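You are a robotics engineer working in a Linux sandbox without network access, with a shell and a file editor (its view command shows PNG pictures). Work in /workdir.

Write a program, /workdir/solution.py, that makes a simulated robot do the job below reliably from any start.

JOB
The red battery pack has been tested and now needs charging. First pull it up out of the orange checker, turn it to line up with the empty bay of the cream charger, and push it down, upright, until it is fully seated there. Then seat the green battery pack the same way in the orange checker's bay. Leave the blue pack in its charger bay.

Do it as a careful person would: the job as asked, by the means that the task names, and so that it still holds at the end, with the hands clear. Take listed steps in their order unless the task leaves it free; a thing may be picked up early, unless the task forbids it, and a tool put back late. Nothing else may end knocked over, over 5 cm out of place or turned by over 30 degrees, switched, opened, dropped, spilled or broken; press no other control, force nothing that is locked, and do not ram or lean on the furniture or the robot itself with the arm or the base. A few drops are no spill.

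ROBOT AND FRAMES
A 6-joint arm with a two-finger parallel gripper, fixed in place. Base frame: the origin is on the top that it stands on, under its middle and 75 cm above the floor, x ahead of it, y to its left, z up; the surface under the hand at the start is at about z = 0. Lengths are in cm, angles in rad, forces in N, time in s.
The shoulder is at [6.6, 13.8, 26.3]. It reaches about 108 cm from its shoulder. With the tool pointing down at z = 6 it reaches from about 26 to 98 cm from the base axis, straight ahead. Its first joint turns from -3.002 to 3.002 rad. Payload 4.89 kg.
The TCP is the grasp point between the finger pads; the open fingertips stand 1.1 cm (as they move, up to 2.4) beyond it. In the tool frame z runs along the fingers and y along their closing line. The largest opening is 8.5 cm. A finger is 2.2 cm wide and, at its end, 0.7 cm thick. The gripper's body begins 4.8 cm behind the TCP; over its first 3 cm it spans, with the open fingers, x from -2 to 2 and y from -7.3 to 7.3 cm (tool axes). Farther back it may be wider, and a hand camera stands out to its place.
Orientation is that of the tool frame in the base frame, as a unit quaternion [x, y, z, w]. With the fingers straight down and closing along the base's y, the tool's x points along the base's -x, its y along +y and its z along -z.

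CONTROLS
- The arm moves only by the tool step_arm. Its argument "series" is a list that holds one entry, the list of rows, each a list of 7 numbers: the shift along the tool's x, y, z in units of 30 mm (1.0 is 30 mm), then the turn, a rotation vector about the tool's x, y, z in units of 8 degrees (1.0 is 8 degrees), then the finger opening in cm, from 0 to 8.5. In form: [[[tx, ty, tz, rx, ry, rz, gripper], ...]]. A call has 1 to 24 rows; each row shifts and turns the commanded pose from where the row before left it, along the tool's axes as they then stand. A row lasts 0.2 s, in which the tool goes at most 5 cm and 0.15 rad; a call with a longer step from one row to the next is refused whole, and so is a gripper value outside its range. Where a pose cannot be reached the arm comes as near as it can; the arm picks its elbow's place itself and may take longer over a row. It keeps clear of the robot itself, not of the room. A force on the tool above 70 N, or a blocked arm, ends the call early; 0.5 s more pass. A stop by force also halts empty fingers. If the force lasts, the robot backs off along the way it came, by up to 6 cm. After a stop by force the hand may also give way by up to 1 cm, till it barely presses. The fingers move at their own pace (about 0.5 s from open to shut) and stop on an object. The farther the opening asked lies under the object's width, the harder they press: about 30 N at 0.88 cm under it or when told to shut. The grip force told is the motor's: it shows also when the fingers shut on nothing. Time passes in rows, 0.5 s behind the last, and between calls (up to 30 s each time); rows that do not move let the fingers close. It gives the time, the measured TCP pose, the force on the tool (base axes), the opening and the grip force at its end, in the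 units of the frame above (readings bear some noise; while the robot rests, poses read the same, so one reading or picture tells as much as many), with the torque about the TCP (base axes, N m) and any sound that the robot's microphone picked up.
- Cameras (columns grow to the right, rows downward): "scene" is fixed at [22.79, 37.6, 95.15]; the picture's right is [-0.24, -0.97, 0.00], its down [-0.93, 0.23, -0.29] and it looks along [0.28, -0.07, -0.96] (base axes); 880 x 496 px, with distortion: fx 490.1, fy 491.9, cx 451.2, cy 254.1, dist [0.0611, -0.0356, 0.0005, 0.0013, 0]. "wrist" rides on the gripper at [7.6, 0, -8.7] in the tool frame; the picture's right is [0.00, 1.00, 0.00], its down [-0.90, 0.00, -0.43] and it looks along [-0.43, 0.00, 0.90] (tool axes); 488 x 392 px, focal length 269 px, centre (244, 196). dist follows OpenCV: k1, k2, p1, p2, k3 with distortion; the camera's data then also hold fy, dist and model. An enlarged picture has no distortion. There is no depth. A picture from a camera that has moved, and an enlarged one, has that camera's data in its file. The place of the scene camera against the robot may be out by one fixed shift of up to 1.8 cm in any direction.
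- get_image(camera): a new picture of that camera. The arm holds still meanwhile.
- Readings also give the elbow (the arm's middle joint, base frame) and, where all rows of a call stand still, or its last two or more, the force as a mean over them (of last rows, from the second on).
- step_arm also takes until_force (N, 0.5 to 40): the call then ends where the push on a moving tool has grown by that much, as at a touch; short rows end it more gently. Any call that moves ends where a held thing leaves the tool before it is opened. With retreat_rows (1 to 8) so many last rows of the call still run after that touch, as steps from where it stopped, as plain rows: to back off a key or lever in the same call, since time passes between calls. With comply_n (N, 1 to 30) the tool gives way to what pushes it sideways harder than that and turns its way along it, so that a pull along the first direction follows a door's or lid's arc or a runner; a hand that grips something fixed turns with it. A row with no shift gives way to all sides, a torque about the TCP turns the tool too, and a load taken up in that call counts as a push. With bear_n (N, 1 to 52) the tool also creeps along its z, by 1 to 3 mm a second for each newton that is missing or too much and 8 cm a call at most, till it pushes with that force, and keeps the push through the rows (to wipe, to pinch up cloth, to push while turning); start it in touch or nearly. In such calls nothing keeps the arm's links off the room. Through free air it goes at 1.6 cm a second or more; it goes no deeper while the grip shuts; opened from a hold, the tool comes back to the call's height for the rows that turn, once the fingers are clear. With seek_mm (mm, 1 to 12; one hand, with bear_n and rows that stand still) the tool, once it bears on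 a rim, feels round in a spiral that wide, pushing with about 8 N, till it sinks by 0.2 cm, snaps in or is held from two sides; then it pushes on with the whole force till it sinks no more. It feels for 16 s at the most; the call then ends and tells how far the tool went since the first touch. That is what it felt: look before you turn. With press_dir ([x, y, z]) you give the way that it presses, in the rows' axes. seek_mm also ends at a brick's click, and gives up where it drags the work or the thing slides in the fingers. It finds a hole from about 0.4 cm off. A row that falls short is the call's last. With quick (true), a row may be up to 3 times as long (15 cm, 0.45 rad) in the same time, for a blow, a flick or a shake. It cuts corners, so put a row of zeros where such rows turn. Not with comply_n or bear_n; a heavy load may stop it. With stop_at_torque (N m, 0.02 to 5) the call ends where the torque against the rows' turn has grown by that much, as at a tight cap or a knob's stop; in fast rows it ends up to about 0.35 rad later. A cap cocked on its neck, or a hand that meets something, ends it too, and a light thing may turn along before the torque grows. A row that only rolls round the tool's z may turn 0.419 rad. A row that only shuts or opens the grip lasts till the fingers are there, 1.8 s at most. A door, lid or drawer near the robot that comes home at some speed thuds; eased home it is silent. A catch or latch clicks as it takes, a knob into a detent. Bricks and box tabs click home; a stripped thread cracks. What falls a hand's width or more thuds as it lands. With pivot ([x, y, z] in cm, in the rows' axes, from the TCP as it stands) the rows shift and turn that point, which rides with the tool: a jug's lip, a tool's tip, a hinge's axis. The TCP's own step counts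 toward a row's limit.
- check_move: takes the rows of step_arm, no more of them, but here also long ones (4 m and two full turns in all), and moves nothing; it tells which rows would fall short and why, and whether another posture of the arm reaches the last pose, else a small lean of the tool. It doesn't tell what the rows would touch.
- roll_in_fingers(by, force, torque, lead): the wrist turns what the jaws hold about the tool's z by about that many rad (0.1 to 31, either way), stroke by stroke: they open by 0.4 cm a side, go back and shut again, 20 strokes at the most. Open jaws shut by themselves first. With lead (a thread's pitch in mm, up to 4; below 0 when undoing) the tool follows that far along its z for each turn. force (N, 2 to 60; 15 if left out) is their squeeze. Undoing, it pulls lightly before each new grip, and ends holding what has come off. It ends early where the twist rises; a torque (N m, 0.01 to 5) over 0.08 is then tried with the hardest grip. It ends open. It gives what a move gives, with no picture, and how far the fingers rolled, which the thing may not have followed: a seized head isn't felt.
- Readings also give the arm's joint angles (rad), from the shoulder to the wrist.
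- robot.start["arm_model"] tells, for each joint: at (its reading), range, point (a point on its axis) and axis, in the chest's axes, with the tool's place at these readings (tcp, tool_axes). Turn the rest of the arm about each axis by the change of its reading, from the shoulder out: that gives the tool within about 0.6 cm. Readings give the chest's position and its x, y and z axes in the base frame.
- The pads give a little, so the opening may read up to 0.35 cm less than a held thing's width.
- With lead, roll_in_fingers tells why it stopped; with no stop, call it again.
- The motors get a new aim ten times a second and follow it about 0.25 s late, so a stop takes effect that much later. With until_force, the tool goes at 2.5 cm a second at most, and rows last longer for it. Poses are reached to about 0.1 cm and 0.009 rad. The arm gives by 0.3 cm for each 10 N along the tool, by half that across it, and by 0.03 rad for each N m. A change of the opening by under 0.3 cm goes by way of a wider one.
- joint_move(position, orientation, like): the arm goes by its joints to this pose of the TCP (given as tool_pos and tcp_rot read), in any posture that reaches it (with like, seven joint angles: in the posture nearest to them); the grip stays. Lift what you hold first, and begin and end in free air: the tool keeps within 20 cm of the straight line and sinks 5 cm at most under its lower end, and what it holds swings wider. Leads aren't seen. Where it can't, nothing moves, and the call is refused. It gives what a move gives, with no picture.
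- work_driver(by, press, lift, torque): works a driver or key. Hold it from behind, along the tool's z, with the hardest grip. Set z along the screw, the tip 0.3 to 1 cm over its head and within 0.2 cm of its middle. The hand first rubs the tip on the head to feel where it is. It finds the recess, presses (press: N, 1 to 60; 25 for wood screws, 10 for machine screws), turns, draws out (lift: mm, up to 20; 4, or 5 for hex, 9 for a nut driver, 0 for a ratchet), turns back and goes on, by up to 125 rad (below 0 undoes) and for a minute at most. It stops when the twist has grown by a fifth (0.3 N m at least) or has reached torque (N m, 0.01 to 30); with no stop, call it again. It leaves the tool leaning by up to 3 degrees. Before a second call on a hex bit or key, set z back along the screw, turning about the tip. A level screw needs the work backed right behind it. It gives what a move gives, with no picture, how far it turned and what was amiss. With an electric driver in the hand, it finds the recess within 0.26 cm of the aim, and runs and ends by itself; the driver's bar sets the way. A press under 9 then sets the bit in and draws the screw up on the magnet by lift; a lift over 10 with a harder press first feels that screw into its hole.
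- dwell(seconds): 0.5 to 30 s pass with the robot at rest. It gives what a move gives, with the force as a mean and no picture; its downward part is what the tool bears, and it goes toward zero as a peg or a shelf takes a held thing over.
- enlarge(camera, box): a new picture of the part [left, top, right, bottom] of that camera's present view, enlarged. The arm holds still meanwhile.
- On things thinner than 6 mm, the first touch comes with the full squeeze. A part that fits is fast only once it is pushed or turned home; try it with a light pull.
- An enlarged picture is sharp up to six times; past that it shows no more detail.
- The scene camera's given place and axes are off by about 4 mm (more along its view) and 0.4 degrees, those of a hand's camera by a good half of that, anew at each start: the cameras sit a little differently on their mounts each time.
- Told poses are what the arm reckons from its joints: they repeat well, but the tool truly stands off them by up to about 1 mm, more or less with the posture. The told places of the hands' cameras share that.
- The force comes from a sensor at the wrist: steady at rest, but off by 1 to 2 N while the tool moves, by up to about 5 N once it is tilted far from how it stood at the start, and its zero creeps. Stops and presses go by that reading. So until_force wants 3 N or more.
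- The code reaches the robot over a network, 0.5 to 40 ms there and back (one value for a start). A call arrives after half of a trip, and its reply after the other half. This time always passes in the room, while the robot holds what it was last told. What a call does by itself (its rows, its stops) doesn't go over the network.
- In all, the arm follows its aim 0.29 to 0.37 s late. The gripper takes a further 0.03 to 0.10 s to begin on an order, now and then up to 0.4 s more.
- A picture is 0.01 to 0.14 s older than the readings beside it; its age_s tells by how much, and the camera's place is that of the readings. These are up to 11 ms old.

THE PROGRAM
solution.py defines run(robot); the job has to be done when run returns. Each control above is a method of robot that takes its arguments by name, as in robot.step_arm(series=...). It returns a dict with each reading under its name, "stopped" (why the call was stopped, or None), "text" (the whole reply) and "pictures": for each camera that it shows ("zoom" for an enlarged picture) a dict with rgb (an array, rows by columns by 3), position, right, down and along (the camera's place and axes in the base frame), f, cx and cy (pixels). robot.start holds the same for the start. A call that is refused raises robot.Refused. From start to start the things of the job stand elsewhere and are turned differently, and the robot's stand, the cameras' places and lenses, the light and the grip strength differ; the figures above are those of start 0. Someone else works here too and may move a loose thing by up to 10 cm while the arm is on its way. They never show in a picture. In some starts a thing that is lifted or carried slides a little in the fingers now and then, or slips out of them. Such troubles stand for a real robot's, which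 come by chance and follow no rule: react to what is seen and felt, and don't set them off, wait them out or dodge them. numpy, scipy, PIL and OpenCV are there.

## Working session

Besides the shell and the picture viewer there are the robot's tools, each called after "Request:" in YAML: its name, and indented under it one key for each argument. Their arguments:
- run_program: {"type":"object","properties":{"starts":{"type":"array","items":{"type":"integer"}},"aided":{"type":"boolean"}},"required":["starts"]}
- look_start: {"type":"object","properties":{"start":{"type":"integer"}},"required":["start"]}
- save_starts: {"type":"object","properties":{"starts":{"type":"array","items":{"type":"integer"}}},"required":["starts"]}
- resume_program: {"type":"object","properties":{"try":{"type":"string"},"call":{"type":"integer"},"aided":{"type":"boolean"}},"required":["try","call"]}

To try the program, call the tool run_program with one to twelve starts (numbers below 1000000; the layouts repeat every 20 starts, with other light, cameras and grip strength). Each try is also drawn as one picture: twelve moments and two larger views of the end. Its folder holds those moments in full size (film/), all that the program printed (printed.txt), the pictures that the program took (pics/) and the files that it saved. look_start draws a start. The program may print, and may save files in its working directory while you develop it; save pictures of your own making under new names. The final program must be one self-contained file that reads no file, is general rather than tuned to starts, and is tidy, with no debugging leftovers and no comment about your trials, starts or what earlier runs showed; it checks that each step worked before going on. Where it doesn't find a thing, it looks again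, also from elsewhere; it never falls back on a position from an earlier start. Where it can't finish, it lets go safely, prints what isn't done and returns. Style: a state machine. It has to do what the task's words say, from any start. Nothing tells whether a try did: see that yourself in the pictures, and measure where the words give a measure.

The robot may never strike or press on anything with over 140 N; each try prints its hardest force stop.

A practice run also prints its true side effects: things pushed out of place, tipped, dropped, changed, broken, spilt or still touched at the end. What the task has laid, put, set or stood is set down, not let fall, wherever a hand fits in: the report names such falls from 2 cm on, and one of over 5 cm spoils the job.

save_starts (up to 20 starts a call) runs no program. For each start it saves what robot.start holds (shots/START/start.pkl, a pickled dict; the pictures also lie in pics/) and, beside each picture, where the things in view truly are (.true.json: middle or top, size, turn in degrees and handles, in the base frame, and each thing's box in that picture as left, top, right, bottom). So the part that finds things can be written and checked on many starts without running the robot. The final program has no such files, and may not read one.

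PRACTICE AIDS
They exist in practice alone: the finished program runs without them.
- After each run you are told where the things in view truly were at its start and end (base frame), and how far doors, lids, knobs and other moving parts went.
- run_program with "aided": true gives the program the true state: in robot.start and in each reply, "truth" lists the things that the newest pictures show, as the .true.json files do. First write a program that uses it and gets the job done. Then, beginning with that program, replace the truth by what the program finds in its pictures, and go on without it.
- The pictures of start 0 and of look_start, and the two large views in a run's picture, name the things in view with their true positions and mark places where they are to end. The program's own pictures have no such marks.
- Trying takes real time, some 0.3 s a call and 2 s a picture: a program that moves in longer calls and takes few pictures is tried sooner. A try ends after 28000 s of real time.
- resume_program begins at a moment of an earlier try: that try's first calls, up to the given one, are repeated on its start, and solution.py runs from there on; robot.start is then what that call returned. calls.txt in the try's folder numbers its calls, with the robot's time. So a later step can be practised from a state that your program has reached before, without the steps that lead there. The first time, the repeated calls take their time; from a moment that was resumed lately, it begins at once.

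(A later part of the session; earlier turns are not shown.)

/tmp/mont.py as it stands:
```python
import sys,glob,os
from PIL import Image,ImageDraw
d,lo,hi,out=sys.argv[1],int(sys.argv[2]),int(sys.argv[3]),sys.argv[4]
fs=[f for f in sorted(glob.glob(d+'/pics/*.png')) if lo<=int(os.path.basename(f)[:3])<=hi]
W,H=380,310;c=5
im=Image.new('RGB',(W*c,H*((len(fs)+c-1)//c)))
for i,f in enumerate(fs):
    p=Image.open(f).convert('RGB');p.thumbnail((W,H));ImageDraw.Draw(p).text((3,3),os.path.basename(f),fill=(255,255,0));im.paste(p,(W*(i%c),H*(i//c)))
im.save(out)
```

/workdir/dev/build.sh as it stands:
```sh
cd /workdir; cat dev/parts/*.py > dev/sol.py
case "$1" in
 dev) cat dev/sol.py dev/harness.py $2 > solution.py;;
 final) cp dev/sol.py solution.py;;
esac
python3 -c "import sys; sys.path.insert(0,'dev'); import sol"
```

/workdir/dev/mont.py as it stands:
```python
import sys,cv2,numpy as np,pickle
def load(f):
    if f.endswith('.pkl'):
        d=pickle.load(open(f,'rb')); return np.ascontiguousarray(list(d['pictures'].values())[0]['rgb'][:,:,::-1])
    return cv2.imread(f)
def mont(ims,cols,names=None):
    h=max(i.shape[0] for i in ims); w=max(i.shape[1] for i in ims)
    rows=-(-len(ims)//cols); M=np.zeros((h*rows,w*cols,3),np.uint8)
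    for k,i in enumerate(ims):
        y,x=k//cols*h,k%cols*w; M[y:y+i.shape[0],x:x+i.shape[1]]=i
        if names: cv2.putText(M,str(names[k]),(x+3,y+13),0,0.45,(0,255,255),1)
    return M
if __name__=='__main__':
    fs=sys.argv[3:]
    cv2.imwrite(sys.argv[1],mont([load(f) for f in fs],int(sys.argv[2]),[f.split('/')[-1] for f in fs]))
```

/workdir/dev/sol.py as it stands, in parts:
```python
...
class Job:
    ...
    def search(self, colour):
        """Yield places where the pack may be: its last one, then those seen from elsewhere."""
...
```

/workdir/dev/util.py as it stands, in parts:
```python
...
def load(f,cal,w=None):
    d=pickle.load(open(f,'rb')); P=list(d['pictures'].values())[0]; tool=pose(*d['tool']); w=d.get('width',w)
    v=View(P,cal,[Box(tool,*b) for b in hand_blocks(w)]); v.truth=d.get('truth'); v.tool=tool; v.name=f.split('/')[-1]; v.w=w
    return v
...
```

View /tmp/m.png

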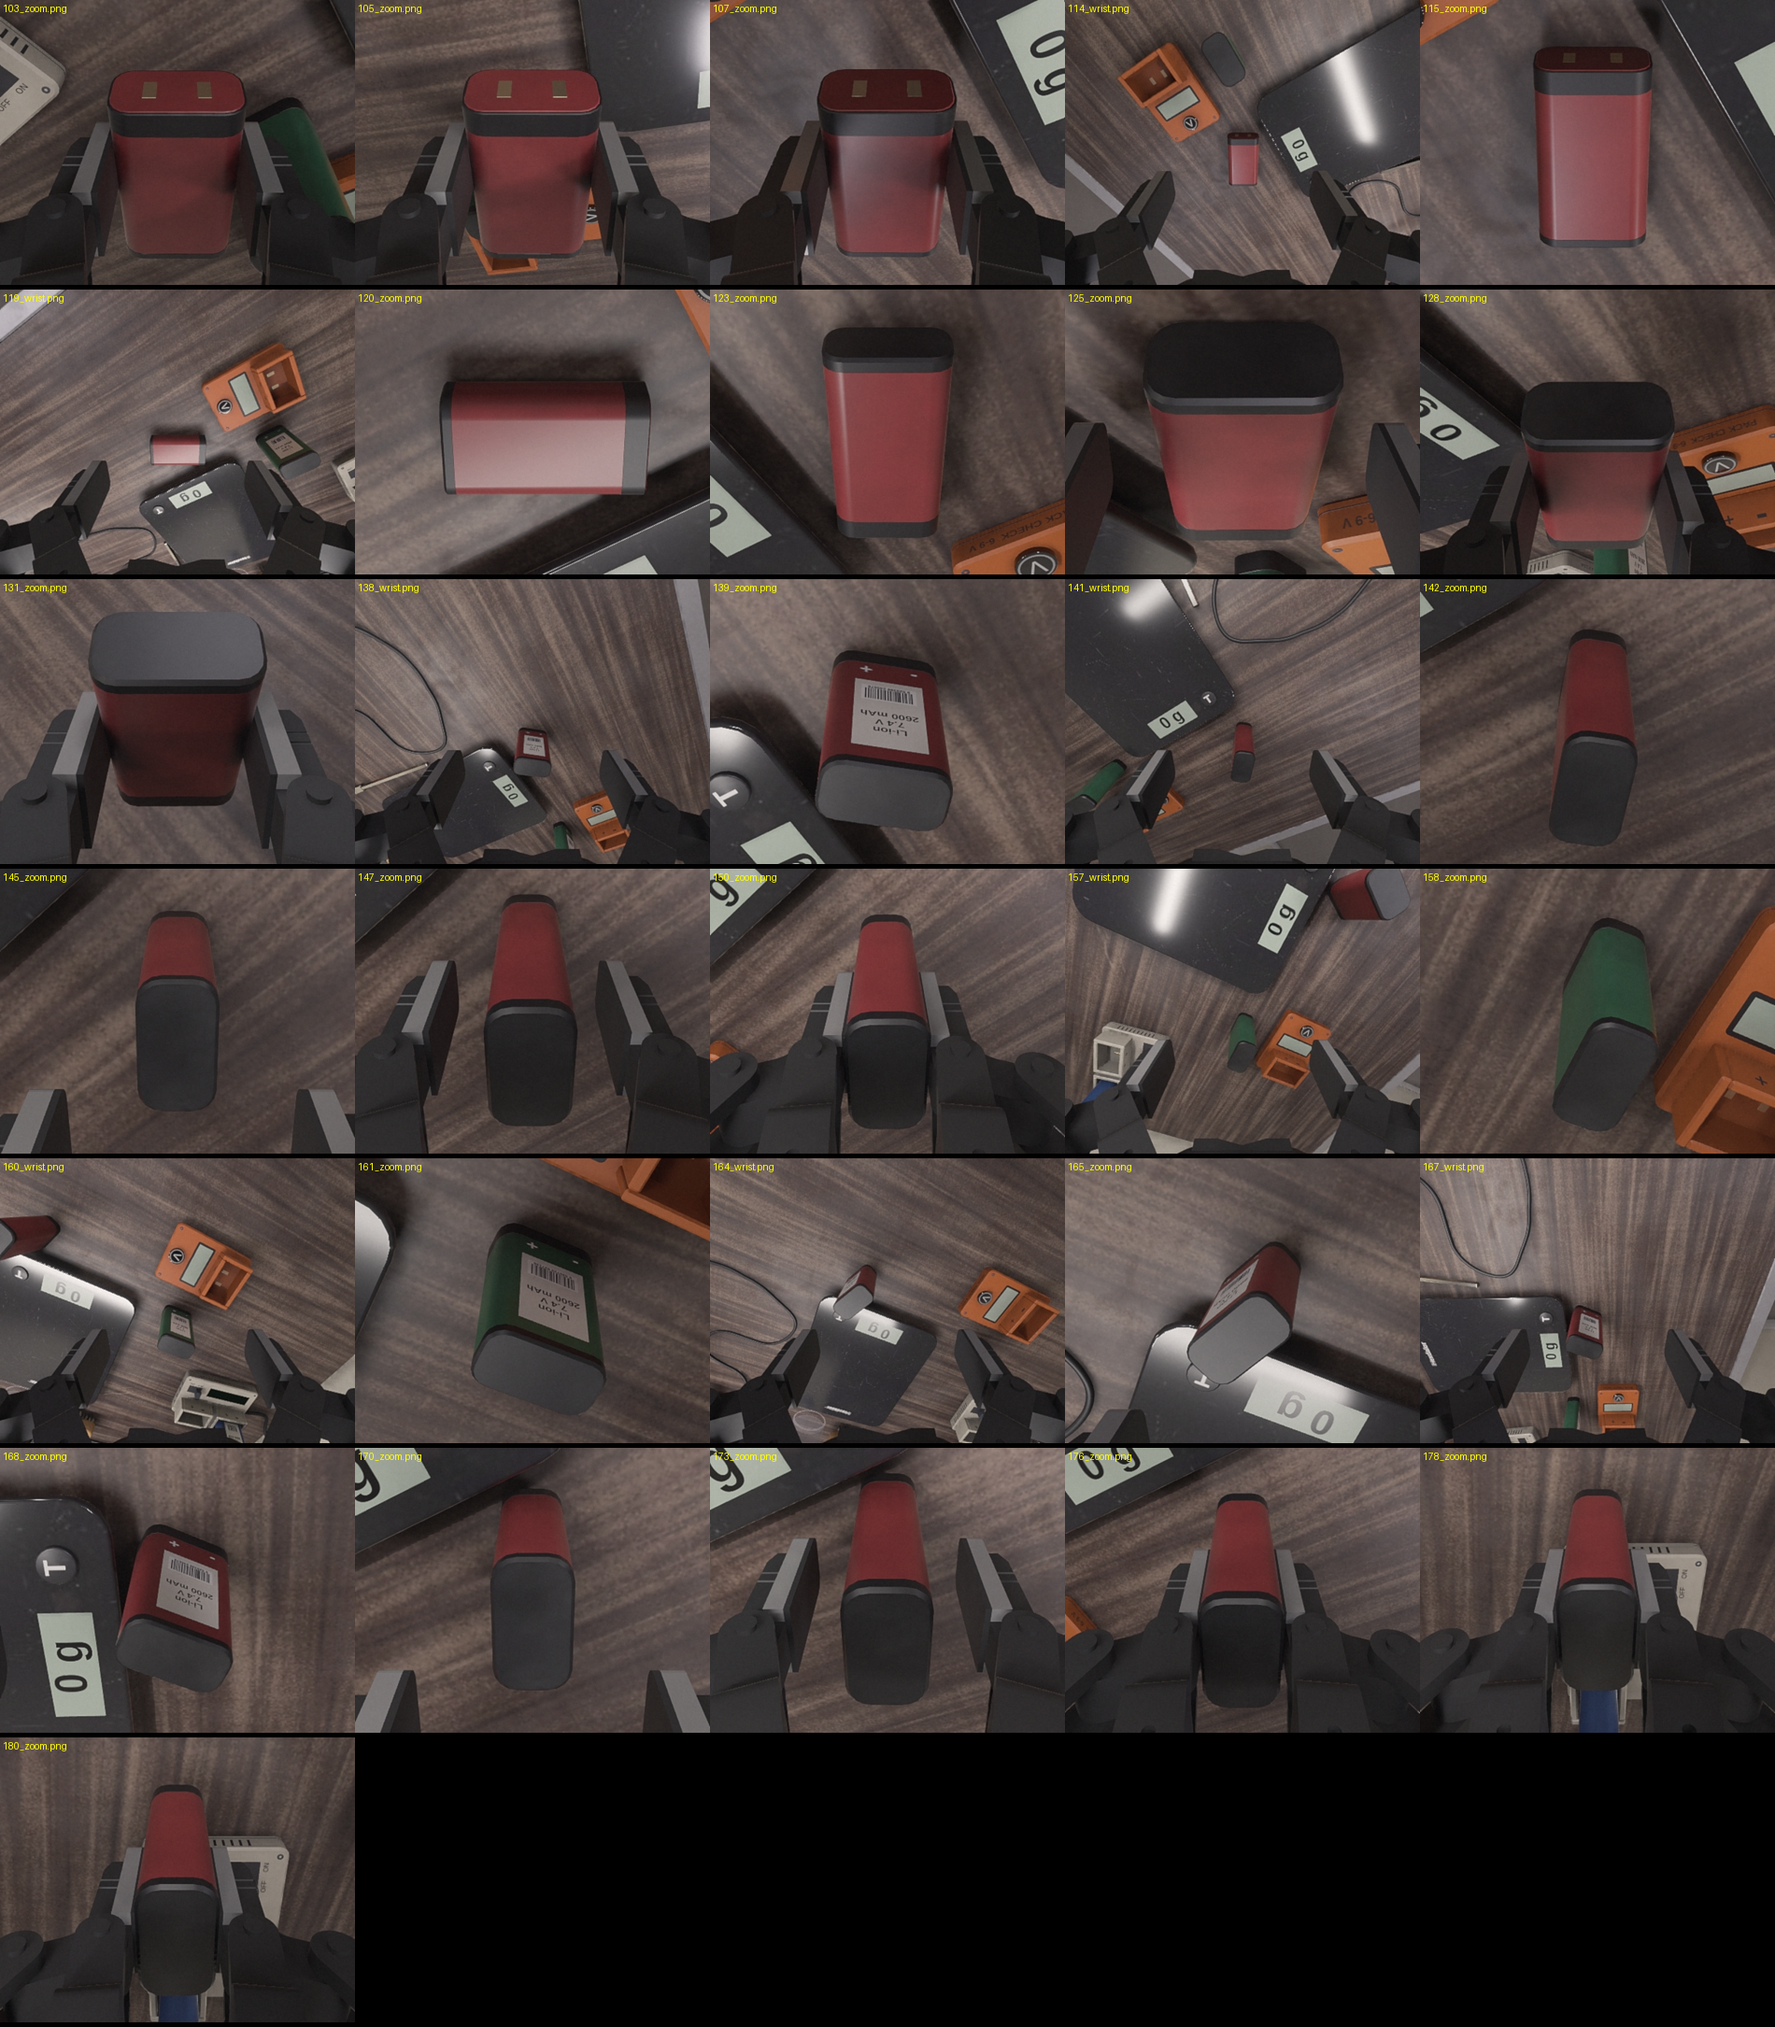

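```bash
cd /workdir && sed -i 's/W,H=380,310;c=5/W,H=230,190;c=8/' /tmp/mont.py && ls runs/020_start1004/pics | grep -c png; awk '{printf "%s:%s ", $2, substr($4,1,1)}' runs/020_start1004/calls.txt; python3 /tmp/mont.py runs/020_start1004 30 200 /tmp/m.png
```

```text
97
0.1:g 11.8:s 11.9:g 11.9:e 13.7:s 13.7:e 17.2:s 17.2:e 20.7:s 20.7:e 25.6:s 25.6:e 25.7:g 28.8:s 28.9:g 32.6:s 32.6:g 34.5:e 38.0:s 38.0:g 39.4:e 44.8:s 44.9:g 46.0:e 49.5:s 49.6:g 51.0:e 58.4:s 58.4:e 62.1:s 62.2:e 63.9:s 66.1:s 66.2:e 67.7:s 67.7:e 72.2:s 72.2:e 73.9:s 74.0:e 75.9:s 75.9:e 77.1:e 79.1:s 79.1:e 81.5:s 81.5:e 83.7:s 83.8:e 84.9:e 86.5:s 86.5:e 88.6:s 88.7:e 90.1:s 90.1:e 90.4:e 91.8:s 91.9:e 94.3:s 94.4:e 96.5:s 96.5:e 97.6:e 99.9:s 99.9:e 102.5:s 102.5:e 103.9:s 104.0:e 105.0:e 107.3:s 107.3:e 109.7:s 109.7:e 111.9:s 112.0:e 113.1:e 115.0:s 115.1:e 117.1:s 117.2:e 119.5:s 119.5:e 121.6:s 121.7:e 122.7:e 124.9:s 124.9:e 127.1:s 127.2:e 129.3:s 129.3:e 130.4:e 132.7:s 132.8:e 135.0:s 135.0:e 136.4:s 136.4:e 138.7:s 138.7:e 141.1:s 141.1:e 146.5:s 148.0:s 149.8:s 151.3:s 153.3:s 153.4:g 156.1:s 156.2:g 156.9:e 160.4:s 160.5:g 161.6:e 167.3:s 167.3:e 171.6:s 171.7:e 173.6:s 176.4:s 176.5:e 178.4:s 178.4:e 180.3:s 180.4:e 181.5:e 185.4:s 185.4:e 187.2:s 188.7:s 191.0:s 192.6:s 194.3:s 195.8:s 195.8:g 196.6:e 200.1:s 200.1:g 201.6:e 207.5:s 207.5:g 208.9:e 213.2:s 213.2:g 214.4:e 219.2:s 219.2:e 223.5:s 223.6:e 225.2:s 228.0:s 228.1:e 232.1:s 232.1:e 233.6:s 233.7:e 235.4:s 235.5:e 235.8:e 239.6:s 239.7:e 241.4:s 242.9:s 245.2:s 246.8:s 248.3:s 249.6:s 249.6:g 250.7:e 254.2:s 254.2:g 255.2:e 260.3:s 260.4:e 260.5:e 262.8:s 262.8:e 262.9:e 264.8:s 
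```

View /tmp/m.png

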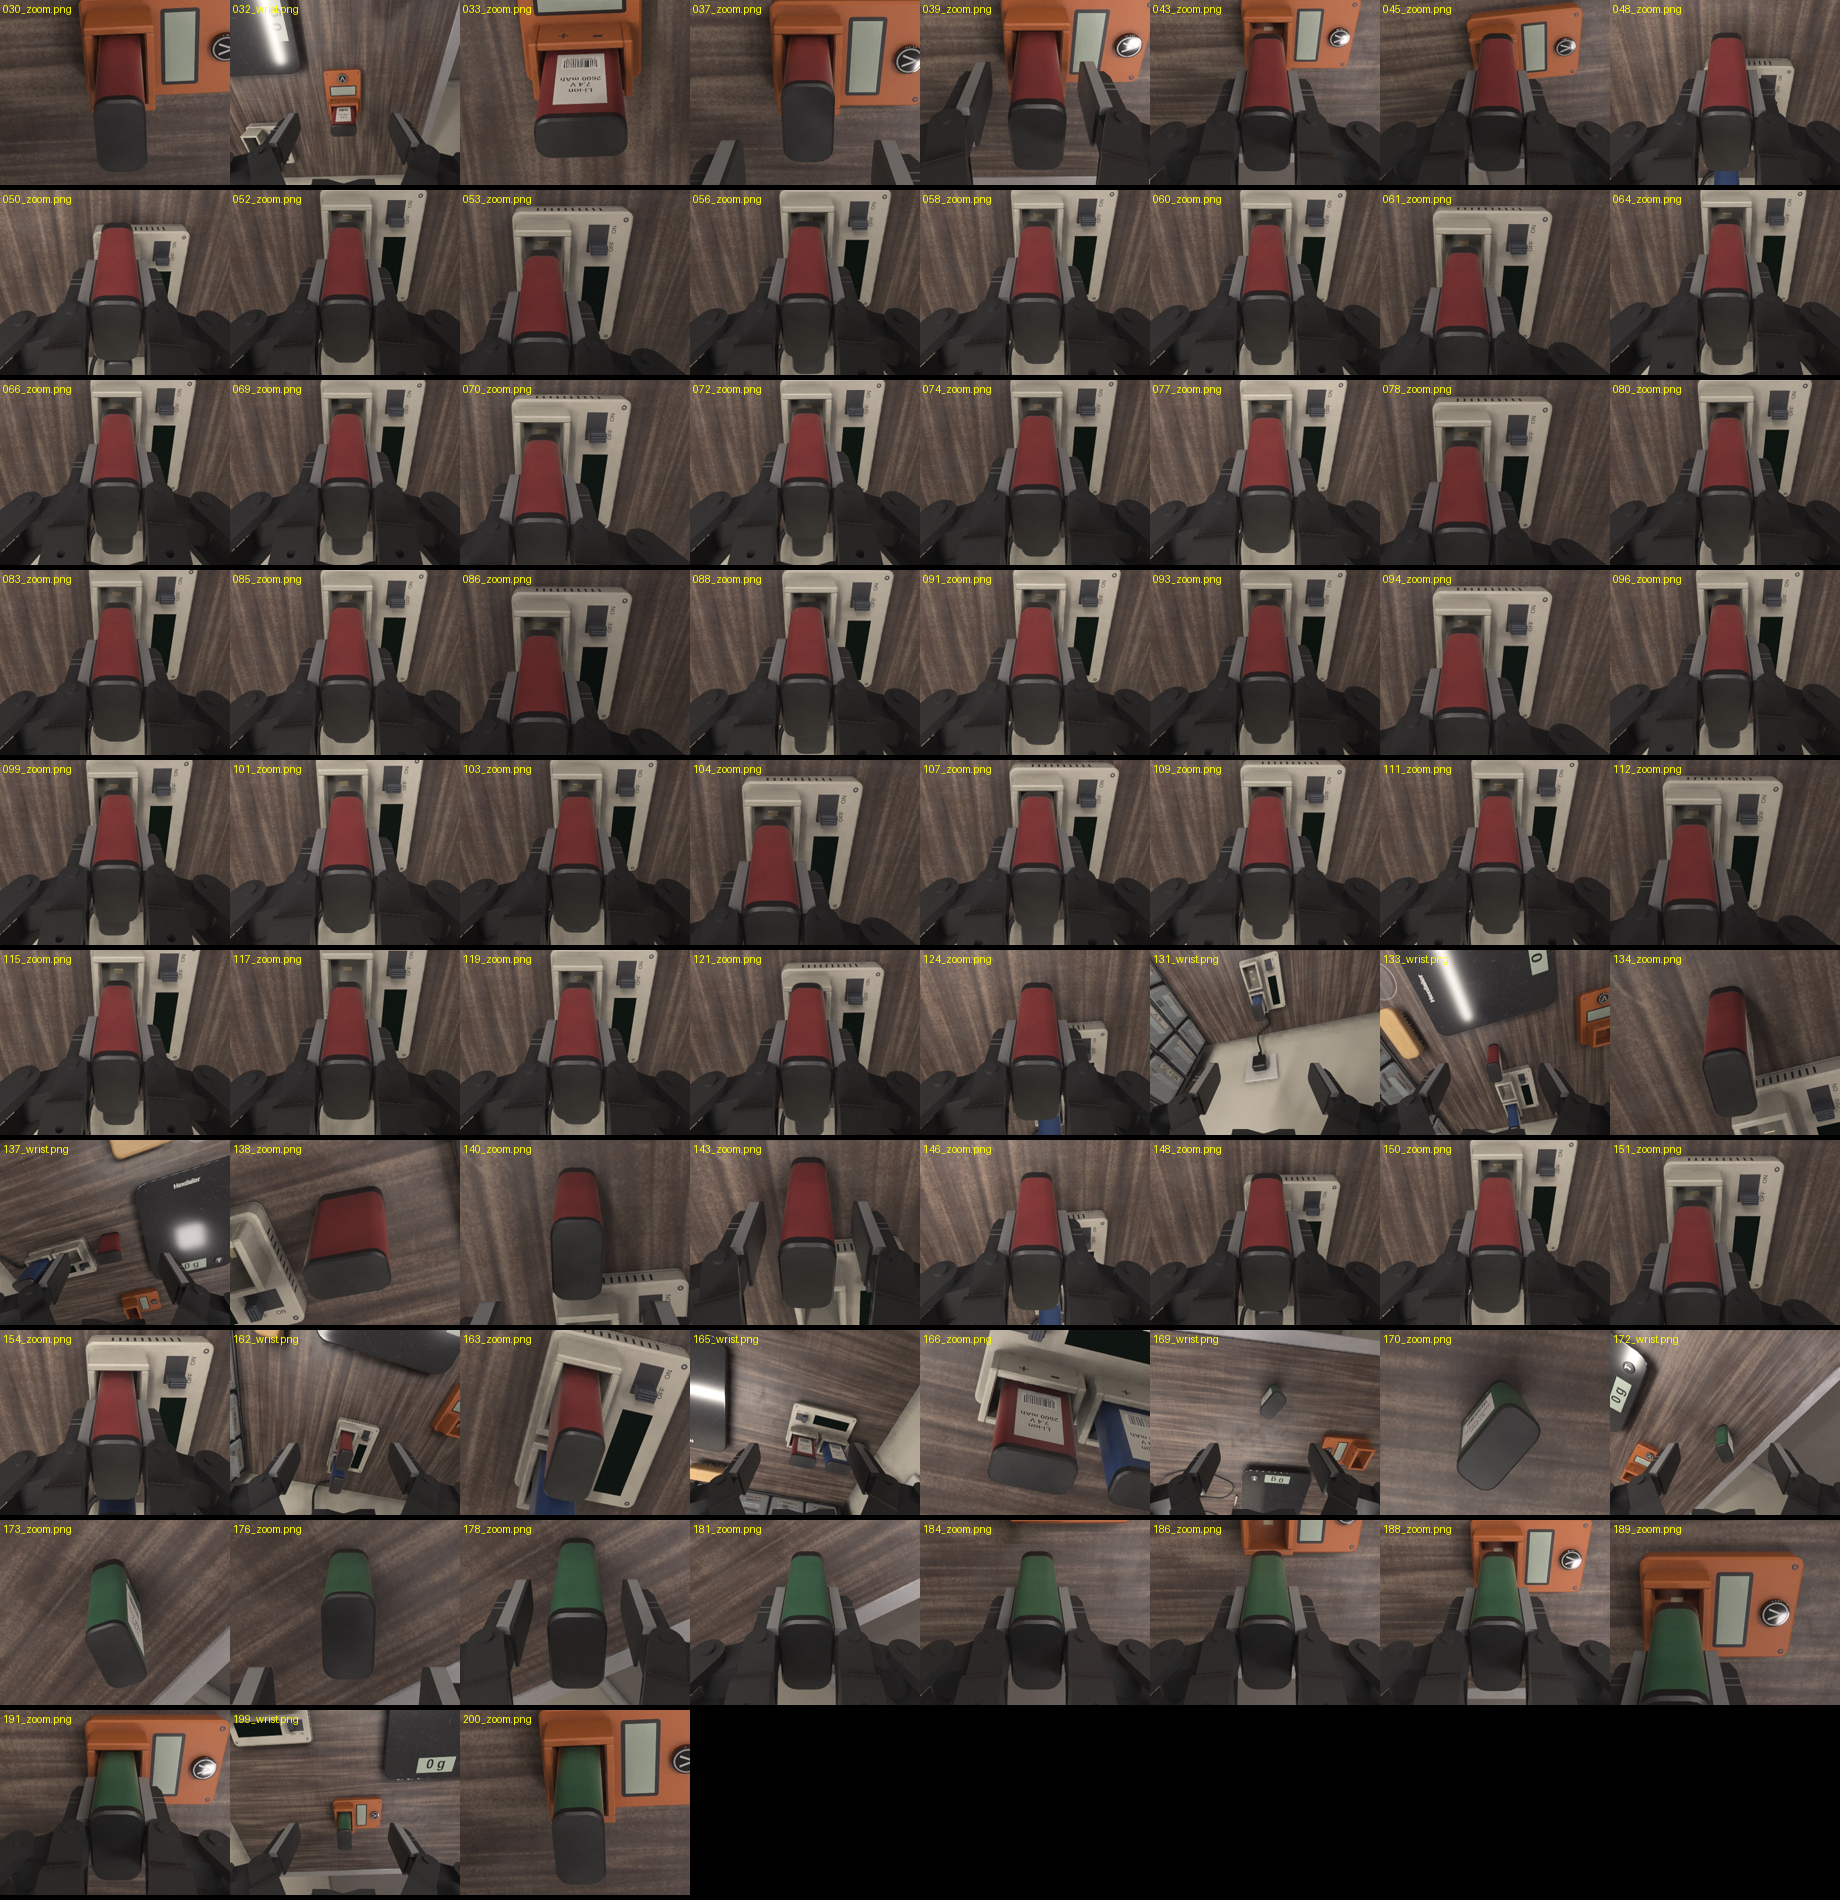

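```bash
cd /workdir && cp solution.py dev/final_v020.py && cp -r dev/parts dev/parts_v020 && cat dev/b.sh && cat dev/harness.py && sh dev/build.sh dev; for n in 052 053 056 058 061 064 070 072 078 080 086 088 094 096 104 107 112 115 150 151 154; do python3 -c "
import json;d=json.load(open('runs/020_start1004/pics/${n}_zoom.json'));print('$n',[round(v,2) for v in d['position']],[round(v,3) for v in d['along']])"; done
```

```text
python3 /workdir/dev/brief.py "$@" | sed -e 's/ w2.\(2\|19\|21\) / /g; s/#[0-9]*([0-9]*r) w[468]\.[5-9][0-9]* Fz[-0-9.]* //g; s/the force on the tool c\?/touch/g; s/the held thing left th.\?/LEFT/g; s/ Fz[-0-9.]*//g; s/bay=True w=2.2 open=4.8/BAY/; s/|GRASP f[^ ]*:\(0\.[7-9].\|1.00\) f[^ ]*:\(0\.[7-9].\|1.00\)/|Gok/'


# ---- development harness ----
import pickle, time, traceback
np.set_printoptions(precision=2, suppress=True, linewidth=200)
_LOG = open('log.txt', 'w')
def log(*a): print(*a, file=_LOG, flush=True)
def _fmt(x):
    if isinstance(x, np.ndarray) and x.shape == (4, 4): return f"<{x[:3,3]} yaw {yaw_of(x)/DEG:.0f} tilt {tilt_of(x)/DEG:.0f}>"
    if isinstance(x, (tuple, list)): return '(' + ', '.join(_fmt(y) for y in x[:4]) + ')'
    if isinstance(x, (float, np.floating)): return f"{x:.2f}"
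    if isinstance(x, Plan): return f"plan bay={x.into_bay} w={x.grasp.width} open={x.grasp.opening:.1f} slant={x.grasp.slant/DEG:.0f} at={x.grasp.tool[:3,3]} goal={_fmt(x.goal)}"
    return str(x)
class _Robot:
    def __init__(s, r): s.r = r; s.start = r.start; s.Refused = r.Refused; s.n = 0; s.truth = r.start.get('truth'); s.shown = None
    def _t(s, r):
        if r.get('truth'):
            t = [(x['centre'], x['yaw'], x['tilt']) for x in r['truth'] if x['name'] == 'battery pack'][:2]
            if t != s.shown: log('        TRUE', t); s.shown = t
    def step_arm(s, **k):
        r = s.r.step_arm(**k); s.n += 1; s.last = r
        log('     step', s.n, len(k['series'][0]), 't', r['clock'], r['tool_pos'], 'F', r['ft_force'], 'w', r['gripper_width'], r['gripper_force'], (r['stopped'] or '')[:50], [l[:90] for l in r['text'].split('\n') if 'reach' in l or 'sound' in l or 'heard' in l] or '')
        return r
    def _p(s, r):
        s.n += 1; s._t(r); return r
    def get_image(s, **k): return s._p(s.r.get_image(**k))
    def enlarge(s, **k): return s._p(s.r.enlarge(**k))
def _trace(owner, name, dump=False):
    f = owner[name] if isinstance(owner, dict) else getattr(owner, name)
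    def g(*a, **k):
        t0 = time.process_time(); r = f(*a, **k)
        log('   ', name, f'#{_R.n}', _fmt(r), f'{time.process_time()-t0:.1f}s')
        if dump: _dump(f'{_R.n:03d}_{name}.pkl', a)
        return r
    if isinstance(owner, dict): owner[name] = g
    else: setattr(owner, name, g)
def _plain(x):
    if isinstance(x, (View, Box, Calibration, Device, Bench, Kinematics)): return ('@', type(x).__name__, {k: _plain(v) for k, v in x.__dict__.items() if not (k == 'rgb' and isinstance(x, View))})
    if isinstance(x, (list, tuple)): return type(x)(_plain(y) for y in x)
    return None if callable(x) else x
def _dump(n, a): pickle.dump(_plain(a), open(n, 'wb'))
for _n in ('fit_device', 'fit_pack', 'fit_held_pack', 'spot_packs'): _trace(globals(), _n, True)
_trace(Bench, 'plan', True)
_SEQ = []
def _state(st):
    f = getattr(Job, st.name.lower())
    def g(self):
        log(st.name); _SEQ.append(st.name[:4].lower()); return f(self)
    setattr(Job, st.name.lower(), g)
for _s in State:
    if _s is not State.DONE: _state(_s)
def run(robot):
    global _R
    _R = _Robot(robot)
    try: Job(_R).run()
    except Exception: log(traceback.format_exc()); print(traceback.format_exc()[-600:])
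    print(' '.join(_SEQ[3:]))
052 [79.18, 39.29, 18.01] [0.358, 0.351, -0.865]
053 [79.18, 39.29, 18.01] [0.358, 0.351, -0.865]
056 [79.59, 39.47, 17.26] [0.344, 0.344, -0.874]
058 [79.56, 39.48, 17.93] [0.343, 0.344, -0.874]
061 [79.68, 39.7, 17.83] [0.331, 0.334, -0.882]
064 [79.96, 40.05, 17.59] [0.324, 0.32, -0.89]
070 [79.99, 39.86, 17.59] [0.317, 0.327, -0.89]
072 [79.91, 39.93, 17.66] [0.316, 0.318, -0.894]
078 [79.24, 39.21, 18.06] [0.353, 0.357, -0.865]
080 [79.41, 39.42, 17.05] [0.355, 0.357, -0.864]
086 [79.18, 39.19, 18.04] [0.357, 0.355, -0.864]
088 [79.7, 39.28, 17.18] [0.345, 0.348, -0.872]
094 [79.49, 39.54, 17.91] [0.339, 0.341, -0.877]
096 [79.65, 40.01, 17.49] [0.326, 0.331, -0.885]
104 [79.26, 39.29, 17.94] [0.353, 0.354, -0.866]
107 [79.19, 39.06, 17.2] [0.337, 0.345, -0.876]
112 [79.58, 39.53, 17.9] [0.343, 0.341, -0.875]
115 [80.19, 40.02, 17.4] [0.333, 0.338, -0.88]
150 [79.3, 39.28, 18.02] [0.357, 0.356, -0.864]
151 [79.3, 39.28, 18.02] [0.357, 0.356, -0.864]
154 [79.29, 39.27, 14.8] [0.36, 0.355, -0.863]
```

Request:
run_program:
  starts: [1004]
  aided: true

```text
start 1004: the program ran to its end; ended at 155 s after 96 calls; force stops 0; side effects: none; picture: runs/021_start1004/film.png
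truly, at the start (base frame, cm): battery pack middle [65.2, 53.9, 5.2], turned -45.0 degrees; second charger bay top [85.0, 45.1, 1.6], turned -135.0 degrees; battery pack middle [43.9, 47.3, 3.6], turned -77.0 degrees; checker bay top [65.2, 53.9, 1.6], turned -45.0 degrees; wire offcut middle [38.0, 7.8, 0.1], turned -78.0 degrees; iron cord middle [53.5, 15.8, 0.7]; soldering iron middle [53.1, 0.6, 4.2], turned -135.0 degrees; wire offcut middle [30.0, 3.9, 0.1], turned -114.0 degrees; bench scale tare button middle [56.9, 32.2, 1.9], slid to -0.0 (shut 0.0, open 0.2); green motor driver board middle [35.0, -0.3, 2.5], turned -135.0 degrees; board holder middle [35.0, -0.4, 1.4], turned -135.0 degrees; sprung jaw of the board holder middle [32.3, -3.0, 1.9], slid to 0.38 (shut 0.0, open 1.4); iron stand middle [52.3, 1.4, 2.9], turned -135.0 degrees; soldering station switch middle [68.2, 4.6, 9.4], slid to 0.0 (shut 0.0, open 1.0); heat dial middle [63.6, 5.5, 2.7], turned to 0.0 degrees (shut 0.0, open 180.0); flux brush middle [64.9, 16.5, 0.4], turned -53.0 degrees
truly, at the end (base frame, cm): battery pack middle [85.2, 45.2, 5.2], turned -135.0 degrees; second charger bay top [85.0, 45.1, 1.6], turned -135.0 degrees; battery pack middle [65.3, 54.0, 5.2], turned -45.0 degrees; checker bay top [65.2, 53.9, 1.6], turned -45.0 degrees; checker button middle [61.0, 49.6, 1.8], slid to -0.0 (shut 0.0, open 0.2); pack checker middle [63.4, 52.1, 1.9], turned -45.0 degrees; charger switch middle [81.7, 47.5, 2.2], slid to 0.0 (shut 0.0, open 1.0); battery pack middle [89.2, 49.4, 5.2], turned -135.0 degrees; bench scale middle [66.8, 30.1, 0.9], turned -135.0 degrees; pack charger middle [85.6, 48.7, 1.9], turned -135.0 degrees; pack charger plug middle [100.3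, 56.4, 12.0], turned -45.0 degrees; nylon bush middle [95.4, 22.9, 23.4], turned -124.0 degrees; board brush middle [82.7, 21.9, 1.7], turned -135.0 degrees; rubber foot middle [88.1, 15.6, 23.4], turned -150.0 degrees
truly, parts that move: bench scale tare button slides from 0 (shut) to 2 (open) mm: -0 at the start, -0 to -0 on the way, -0 at the end; sprung jaw of the board holder slides from 0 (shut) to 14 (open) mm: 3.8 at the start, 3.8 to 3.8 on the way, 3.8 at the end; soldering station switch slides from 0 (shut) to 10 (open) mm: 0 at the start, 0 to 0 on the way, 0 at the end; heat dial turns from 0 (shut) to 180 (open) degrees: 0 at the start, 0 to 0 on the way, 0 at the end; checker button slides from 0 (shut) to 2 (open) mm: -0 at the start, -0 to -0 on the way, -0 at the end; charger switch slides from 0 (shut) to 10 (open) mm: 0 at the start, 0 to 0 on the way, 0 at the end
Done: the red pack is seated in the charger and the green pack in the checker.
surv find plan gras lift carr carr carr carr inse pres chec find plan gras lift carr carr carr inse pres chec fina
```

```bash
cd /workdir && sed -n '/^GRASP/,/^CHECK_SEAT/p' runs/021_start1004/log.txt | cut -c1-170 | head -48; cat dev/util.py; ls runs/021_start1004/pics | grep true | head -3
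```

```text
GRASP
     step 28 14 t 55.5 [65.3, 53.8, 12.98] F [-0.8, 0.1, 0.2] w 4.8 0.1  
    fit_pack #29 (<[65.27 53.85  5.2 ] yaw -45 tilt 0>, 0.93) 0.2s
     step 30 14 t 59.2 [65.31, 53.79, 6.82] F [-0.4, -0.1, 0.1] w 4.8 0.0  
    fit_pack #31 (<[65.31 53.83  5.2 ] yaw -45 tilt 0>, 0.90) 0.2s
     step 32 3 t 61.1 [65.31, 53.79, 6.83] F [-0.4, 0.3, 0.8] w 2.19 31.4  
LIFT
     step 33 8 t 63.4 [65.28, 53.77, 9.99] F [-0.4, -0.1, -1.2] w 2.19 30.6  
        TRUE [([65.2, 53.9, 8.4], -45.0, 0), ([43.9, 47.3, 3.6], -77.0, 0)]
    fit_held_pack #34 (<[65.23 53.81  8.39] yaw -45 tilt 0>, 1.00) 0.3s
CARRY
     step 35 2 t 64.9 [66.13, 52.43, 9.99] F [-0.4, 0.3, -0.9] w 2.19 30.4  
        TRUE [([66.0, 52.6, 8.4], -51.0, 0), ([43.9, 47.3, 3.6], -77.0, 0)]
    fit_held_pack #36 (<[66.08 52.48  8.39] yaw -51 tilt 0>, 1.00) 0.3s
CARRY
     step 37 14 t 69.3 [80.43, 40.49, 10.05] F [0.1, -0.3, -1.2] w 2.19 30.2  
        TRUE [([80.5, 40.6, 8.5], -135.0, 0), ([43.9, 47.3, 3.6], -77.0, 0)]
    fit_held_pack #38 (<[80.51 40.57  8.49] yaw -135 tilt 0>, 1.00) 0.3s
CARRY
     step 39 3 t 71.0 [82.32, 42.43, 10.01] F [0.4, -0.5, -1.8] w 2.19 30.8  
        TRUE [([82.4, 42.5, 8.4], -135.0, 0), ([43.9, 47.3, 3.6], -77.0, 0)]
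    fit_held_pack #40 (<[82.39 42.49  8.43] yaw -135 tilt 0>, 1.00) 0.3s
CARRY
     step 41 4 t 72.9 [85.11, 45.04, 9.97] F [-0.1, -0.4, -1.5] w 2.19 30.7  
        TRUE [([85.2, 45.2, 8.4], -135.0, 0), ([43.9, 47.3, 3.6], -77.0, 0)]
    fit_held_pack #42 (<[85.17 45.1   8.4 ] yaw -135 tilt 0>, 0.81) 0.3s
    fit_held_pack #42 (<[85.08 45.    8.6 ] yaw -135 tilt 1>, 0.91) 0.7s
INSERT
        TRUE [([85.2, 45.2, 8.3], -135.0, 0), ([43.9, 47.3, 3.6], -77.0, 0)]
    fit_device #43 (<[85.76 48.76  0.  ] yaw -135 tilt 0>, 1.00) 0.1s
     step 44 20 t 77.7 [85.11, 45.09, 6.82] F [0.4, -0.2, 0.2] w 2.19 30.3 stopped in row 16: the force on the tool changed b 
        TRUE [([85.2, 45.2, 5.2], -135.0, 0), ([43.9, 47.3, 3.6], -77.0, 0)]
    fit_held_pack #45 (<[85.17 45.14  5.26] yaw -135 tilt 0>, 1.00) 0.3s
PRESS
     step 46 4 t 79.5 [85.13, 45.1, 6.81] F [-1.8, -1.4, 8.3] w 2.19 30.7  
     step 47 4 t 81.0 [85.16, 45.12, 6.81] F [-4.2, -4.1, 18.2] w 2.19 31.0  
     step 48 3 t 83.3 [85.16, 45.12, 6.81] F [0.5, -0.4, -0.6] w 4.8 0.1  
     step 49 5 t 84.9 [85.15, 45.1, 11.86] F [0.5, -0.2, -0.6] w 4.8 0.0  
     step 50 3 t 86.4 [85.15, 45.1, 11.85] F [0.4, -0.2, -0.5] w 8.52 0.0  
CHECK_SEAT
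GRASP
     step 63 4 t 110.2 [43.96, 47.24, 12.95] F [0.3, 0.1, -0.5] w 4.8 0.0  
    fit_pack #64 (<[43.96 47.3   3.6 ] yaw -77 tilt 0>, 0.98) 0.2s
     step 65 17 t 114.5 [44.0, 47.26, 5.23] F [0.1, 0.0, -0.5] w 4.8 0.0  
    fit_pack #66 (<[43.98 47.22  3.6 ] yaw -77 tilt 0>, 0.99) 0.2s
     step 67 3 t 116.2 [44.0, 47.26, 5.24] F [0.4, -0.4, 0.4] w 2.19 30.7  
LIFT
     step 68 11 t 119.1 [43.95, 47.25, 10.07] F [0.2, 0.0, -1.8] w 2.19 30.1  
import sys,pickle,json,time,os,glob; sys.path.insert(0,'/workdir/dev')
from sol import *
from mont import mont
np.set_printoptions(precision=2,suppress=True,linewidth=200)
def load(f,cal,w=None):
    d=pickle.load(open(f,'rb')); P=list(d['pictures'].values())[0]; tool=pose(*d['tool']); w=d.get('width',w)
    v=View(P,cal,[Box(tool,*b) for b in hand_blocks(w)]); v.truth=d.get('truth'); v.tool=tool; v.name=f.split('/')[-1]; v.w=w
    return v
def draw(v,frame,edges_from,boxes=(),im=None,col=(0,255,255),k=1):
    if im is None: im=cv2.resize(np.ascontiguousarray(v.raw[:,:,::-1]),None,fx=k,fy=k,interpolation=cv2.INTER_CUBIC)
    e=edges_from(apply(inverse(frame),v.eye)); p=apply(frame,e[:,0]); p=p[v.shows(p,boxes)]
    for u in v.project(p): cv2.circle(im,tuple((((u+.5)*k-.5)*16).astype(int).tolist()),10,col,-1,cv2.LINE_AA,4)
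    return im
def tpose(t): return pose(t.get('centre',t.get('top')),turn(Z*t['yaw']*DEG))
import sol as _sol
def _obj(x):
    if isinstance(x,tuple) and len(x)==3 and isinstance(x[0],str) and x[0]=='@':
        o=object.__new__(getattr(_sol,x[1])); o.__dict__.update({k:_obj(v) for k,v in x[2].items()})
        if x[1]=='View': o.rgb=(o.raw*o.calibration.gains).astype(np.float32)
        if x[1]=='Kinematics' and not hasattr(o,'links'): o.links=np.array([42.5,o.span-42.5])
        if x[1]=='Bench' and not hasattr(o,'taken_places'): o.taken_places=[]
        return o
    if isinstance(x,(list,tuple)): return type(x)(_obj(y) for y in x)
    return x
def args(f): return _obj(pickle.load(open(f,'rb')))
def bgr(v): return np.ascontiguousarray(np.clip(v.rgb,0,255).astype(np.uint8)[:,:,::-1])
def like(v,c): return (np.dstack([v.likeness(c)[0]]*3)*255).astype(np.uint8)
def fmt(x): return f"<{x[:3,3]} yaw {yaw_of(x)/DEG:.0f} tilt {tilt_of(x)/DEG:.0f}>"
```

```bash
cd /workdir && cat > dev/bias.py <<'E'
import re,glob,ast,numpy as np,sys
np.set_printoptions(precision=2,suppress=True,linewidth=200)
rows=[]
for f in sorted(glob.glob('runs/01[0-9]_*/log.txt')+glob.glob('runs/02*/log.txt')):
    L=open(f).read().split('\n'); true=None; held=[]
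    for i,l in enumerate(L):
        if 'TRUE' in l: true=ast.literal_eval(l.split('TRUE')[1].strip())
        m=re.search(r'fit_held_pack #(\d+) \(<\[(.*?)\] yaw (\S+) tilt (\S+)>, (\S+)\)',l)
        if m:
            n=int(m[1]); held=[h for h in held if h[0]==n]+[(n,np.array(m[2].split(),float),float(m[3]),float(m[4]),float(m[5]),true)]
        if l=='INSERT' and held and true:
            nxt=next((x for x in L[i+1:] if x and x[0]!=' '),'')
            out=[]
            for n,p,yaw,tilt,s,tr in held:
                t=min(tr,key=lambda t:np.linalg.norm(np.array(t[0])-p)); a=np.radians(yaw)
                e=p-t[0]; out.append(f"[{e[0]*np.cos(a)+e[1]*np.sin(a):+.2f} {-e[0]*np.sin(a)+e[1]*np.cos(a):+.2f} {e[2]:+.2f} t{tilt:.0f}/{t[2]} s{s:.2f}]")
            if len(out)>1 or nxt!='PRESS': print(f[5:-8],n,nxt,*out)
            else: rows.append([float(x) for x in out[0][1:].split()[:3]])
rows=np.array(rows);print(len(rows),rows.mean(0),rows.std(0))
E
python3 dev/bias.py | tail -50
```

```text
015_start13 137 CARRY [+0.01 -0.00 -0.02 t0/0 s1.00]
015_start13 144 CARRY [-0.00 -0.01 +0.03 t0/0 s1.00]
015_start13 151 CARRY [+0.06 -0.02 +0.02 t0/0 s1.00]
015_start13 158 CARRY [+0.05 -0.01 +0.03 t0/0 s1.00]
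015_start13 165 CARRY [+0.05 -0.03 +0.00 t0/0 s1.00]
015_start13 172 CARRY [+0.00 +0.03 -0.02 t0/0 s1.00]
015_start13 179 PUT_ASIDE [+0.08 +0.02 +0.02 t0/0 s1.00]
015_start13 208 LIFT [+0.18 +0.03 +0.28 t0/1 s0.67]
015_start13 261 CARRY [-0.03 +0.05 -0.05 t0/0 s0.94]
015_start13 268 CARRY [-0.05 +0.00 +0.04 t0/0 s0.94]
015_start13 275 CARRY [-0.04 -0.03 +0.03 t0/0 s0.97]
015_start13 282 CARRY [-0.06 +0.04 +0.02 t0/0 s0.97]
015_start13 289 CARRY [-0.04 +0.07 +0.01 t0/0 s0.94]
015_start13 296 CARRY [-0.04 -0.03 -0.04 t1/0 s0.95]
015_start13 303 CARRY [-0.05 -0.01 -0.04 t0/0 s0.94]
015_start13 310 CARRY [+0.01 -0.01 +0.01 t0/0 s0.97]
015_start13 317 PUT_ASIDE [-0.08 +0.05 +0.17 t0/0 s0.92]
015_start7 59 CARRY [+0.01 +0.06 -0.06 t0/0 s0.92]
015_start7 100 CARRY [+0.00 -0.02 +0.01 t0/0 s0.95]
015_start7 107 CARRY [+0.04 +0.05 +0.01 t0/0 s0.95]
015_start7 114 CARRY [+0.02 +0.06 +0.05 t0/0 s0.95]
015_start7 121 CARRY [+0.03 +0.03 -0.08 t0/0 s0.95]
015_start7 128 CARRY [+0.03 -0.02 +0.00 t0/0 s0.95]
015_start7 135 CARRY [+0.04 +0.06 +0.00 t0/0 s0.95]
015_start7 142 CARRY [-0.03 -0.02 +0.02 t0/0 s0.95]
015_start7 149 CARRY [-0.02 +0.02 -0.02 t1/0 s1.00]
015_start7 156 PUT_ASIDE [-0.04 -0.01 -0.02 t0/0 s1.00]
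017_start11 119 PUT_ASIDE [+0.04 -0.09 -0.03 t0/0 s1.00]
017_start11 187 LIFT [-0.01 +0.01 +0.02 t0/0 s0.95]
017_start17 94 LIFT [-0.09 -0.03 -0.02 t0/0 s1.00]
017_start17 101 LIFT [-0.07 -0.05 -0.02 t0/0 s1.00]
017_start17 108 LIFT [-0.03 +0.00 +0.00 t0/0 s1.00]
017_start17 115 LIFT [-0.09 -0.04 -0.03 t0/0 s0.86]
017_start17 122 LIFT [-0.04 -0.02 +0.00 t1/1 s1.00]
017_start17 129 LIFT [-0.03 -0.04 +0.05 t0/0 s0.84]
017_start17 136 LIFT [-0.05 -0.08 +0.02 t0/0 s1.00]
017_start17 143 LIFT [-0.03 -0.08 -0.01 t0/0 s1.00]
017_start17 150 PUT_ASIDE [-0.04 -0.08 +0.01 t0/0 s1.00]
017_start17 209 LIFT [+0.02 +0.06 +0.02 t0/0 s1.00]
017_start4 88 PUT_ASIDE [-0.02 -0.02 -0.03 t0/0 s1.00]
017_start4 170 LIFT [+0.01 +0.06 -0.02 t0/0 s0.97]
019_start1 42 PRESS [+0.08 -0.01 +0.07 t0/0 s0.81] [+0.08 -0.01 +0.08 t0/0 s0.81]
019_start120 55 PRESS [-0.01 -0.01 -0.04 t0/0 s0.73] [-0.04 -0.01 -0.10 t0/0 s0.75]
019_start120 88 PRESS [-0.04 +0.01 +0.04 t0/0 s0.89] [-0.06 +0.01 +0.07 t0/0 s0.89]
019_start323 57 PRESS [+0.02 -0.01 +0.07 t0/0 s0.86] [+0.03 -0.01 +0.08 t0/0 s0.84]
019_start5 43 PRESS [-0.04 -0.04 -0.04 t0/0 s0.81] [-0.04 -0.04 -0.04 t0/0 s0.81]
019_start741 57 PRESS [+0.09 -0.04 -0.05 t0/0 s0.81] [+0.14 -0.04 +0.04 t0/0 s0.80]
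019_start845 44 PRESS [+0.03 +0.01 +0.01 t0/0 s0.86] [+0.01 +0.01 +0.01 t0/0 s0.84]
021_start1004 42 PRESS [+0.09 +0.05 +0.00 t0/0 s0.81] [+0.23 +0.06 +0.20 t1/0 s0.91]
62 [-0.02 -0.    0.02] [0.07 0.05 0.07]
```

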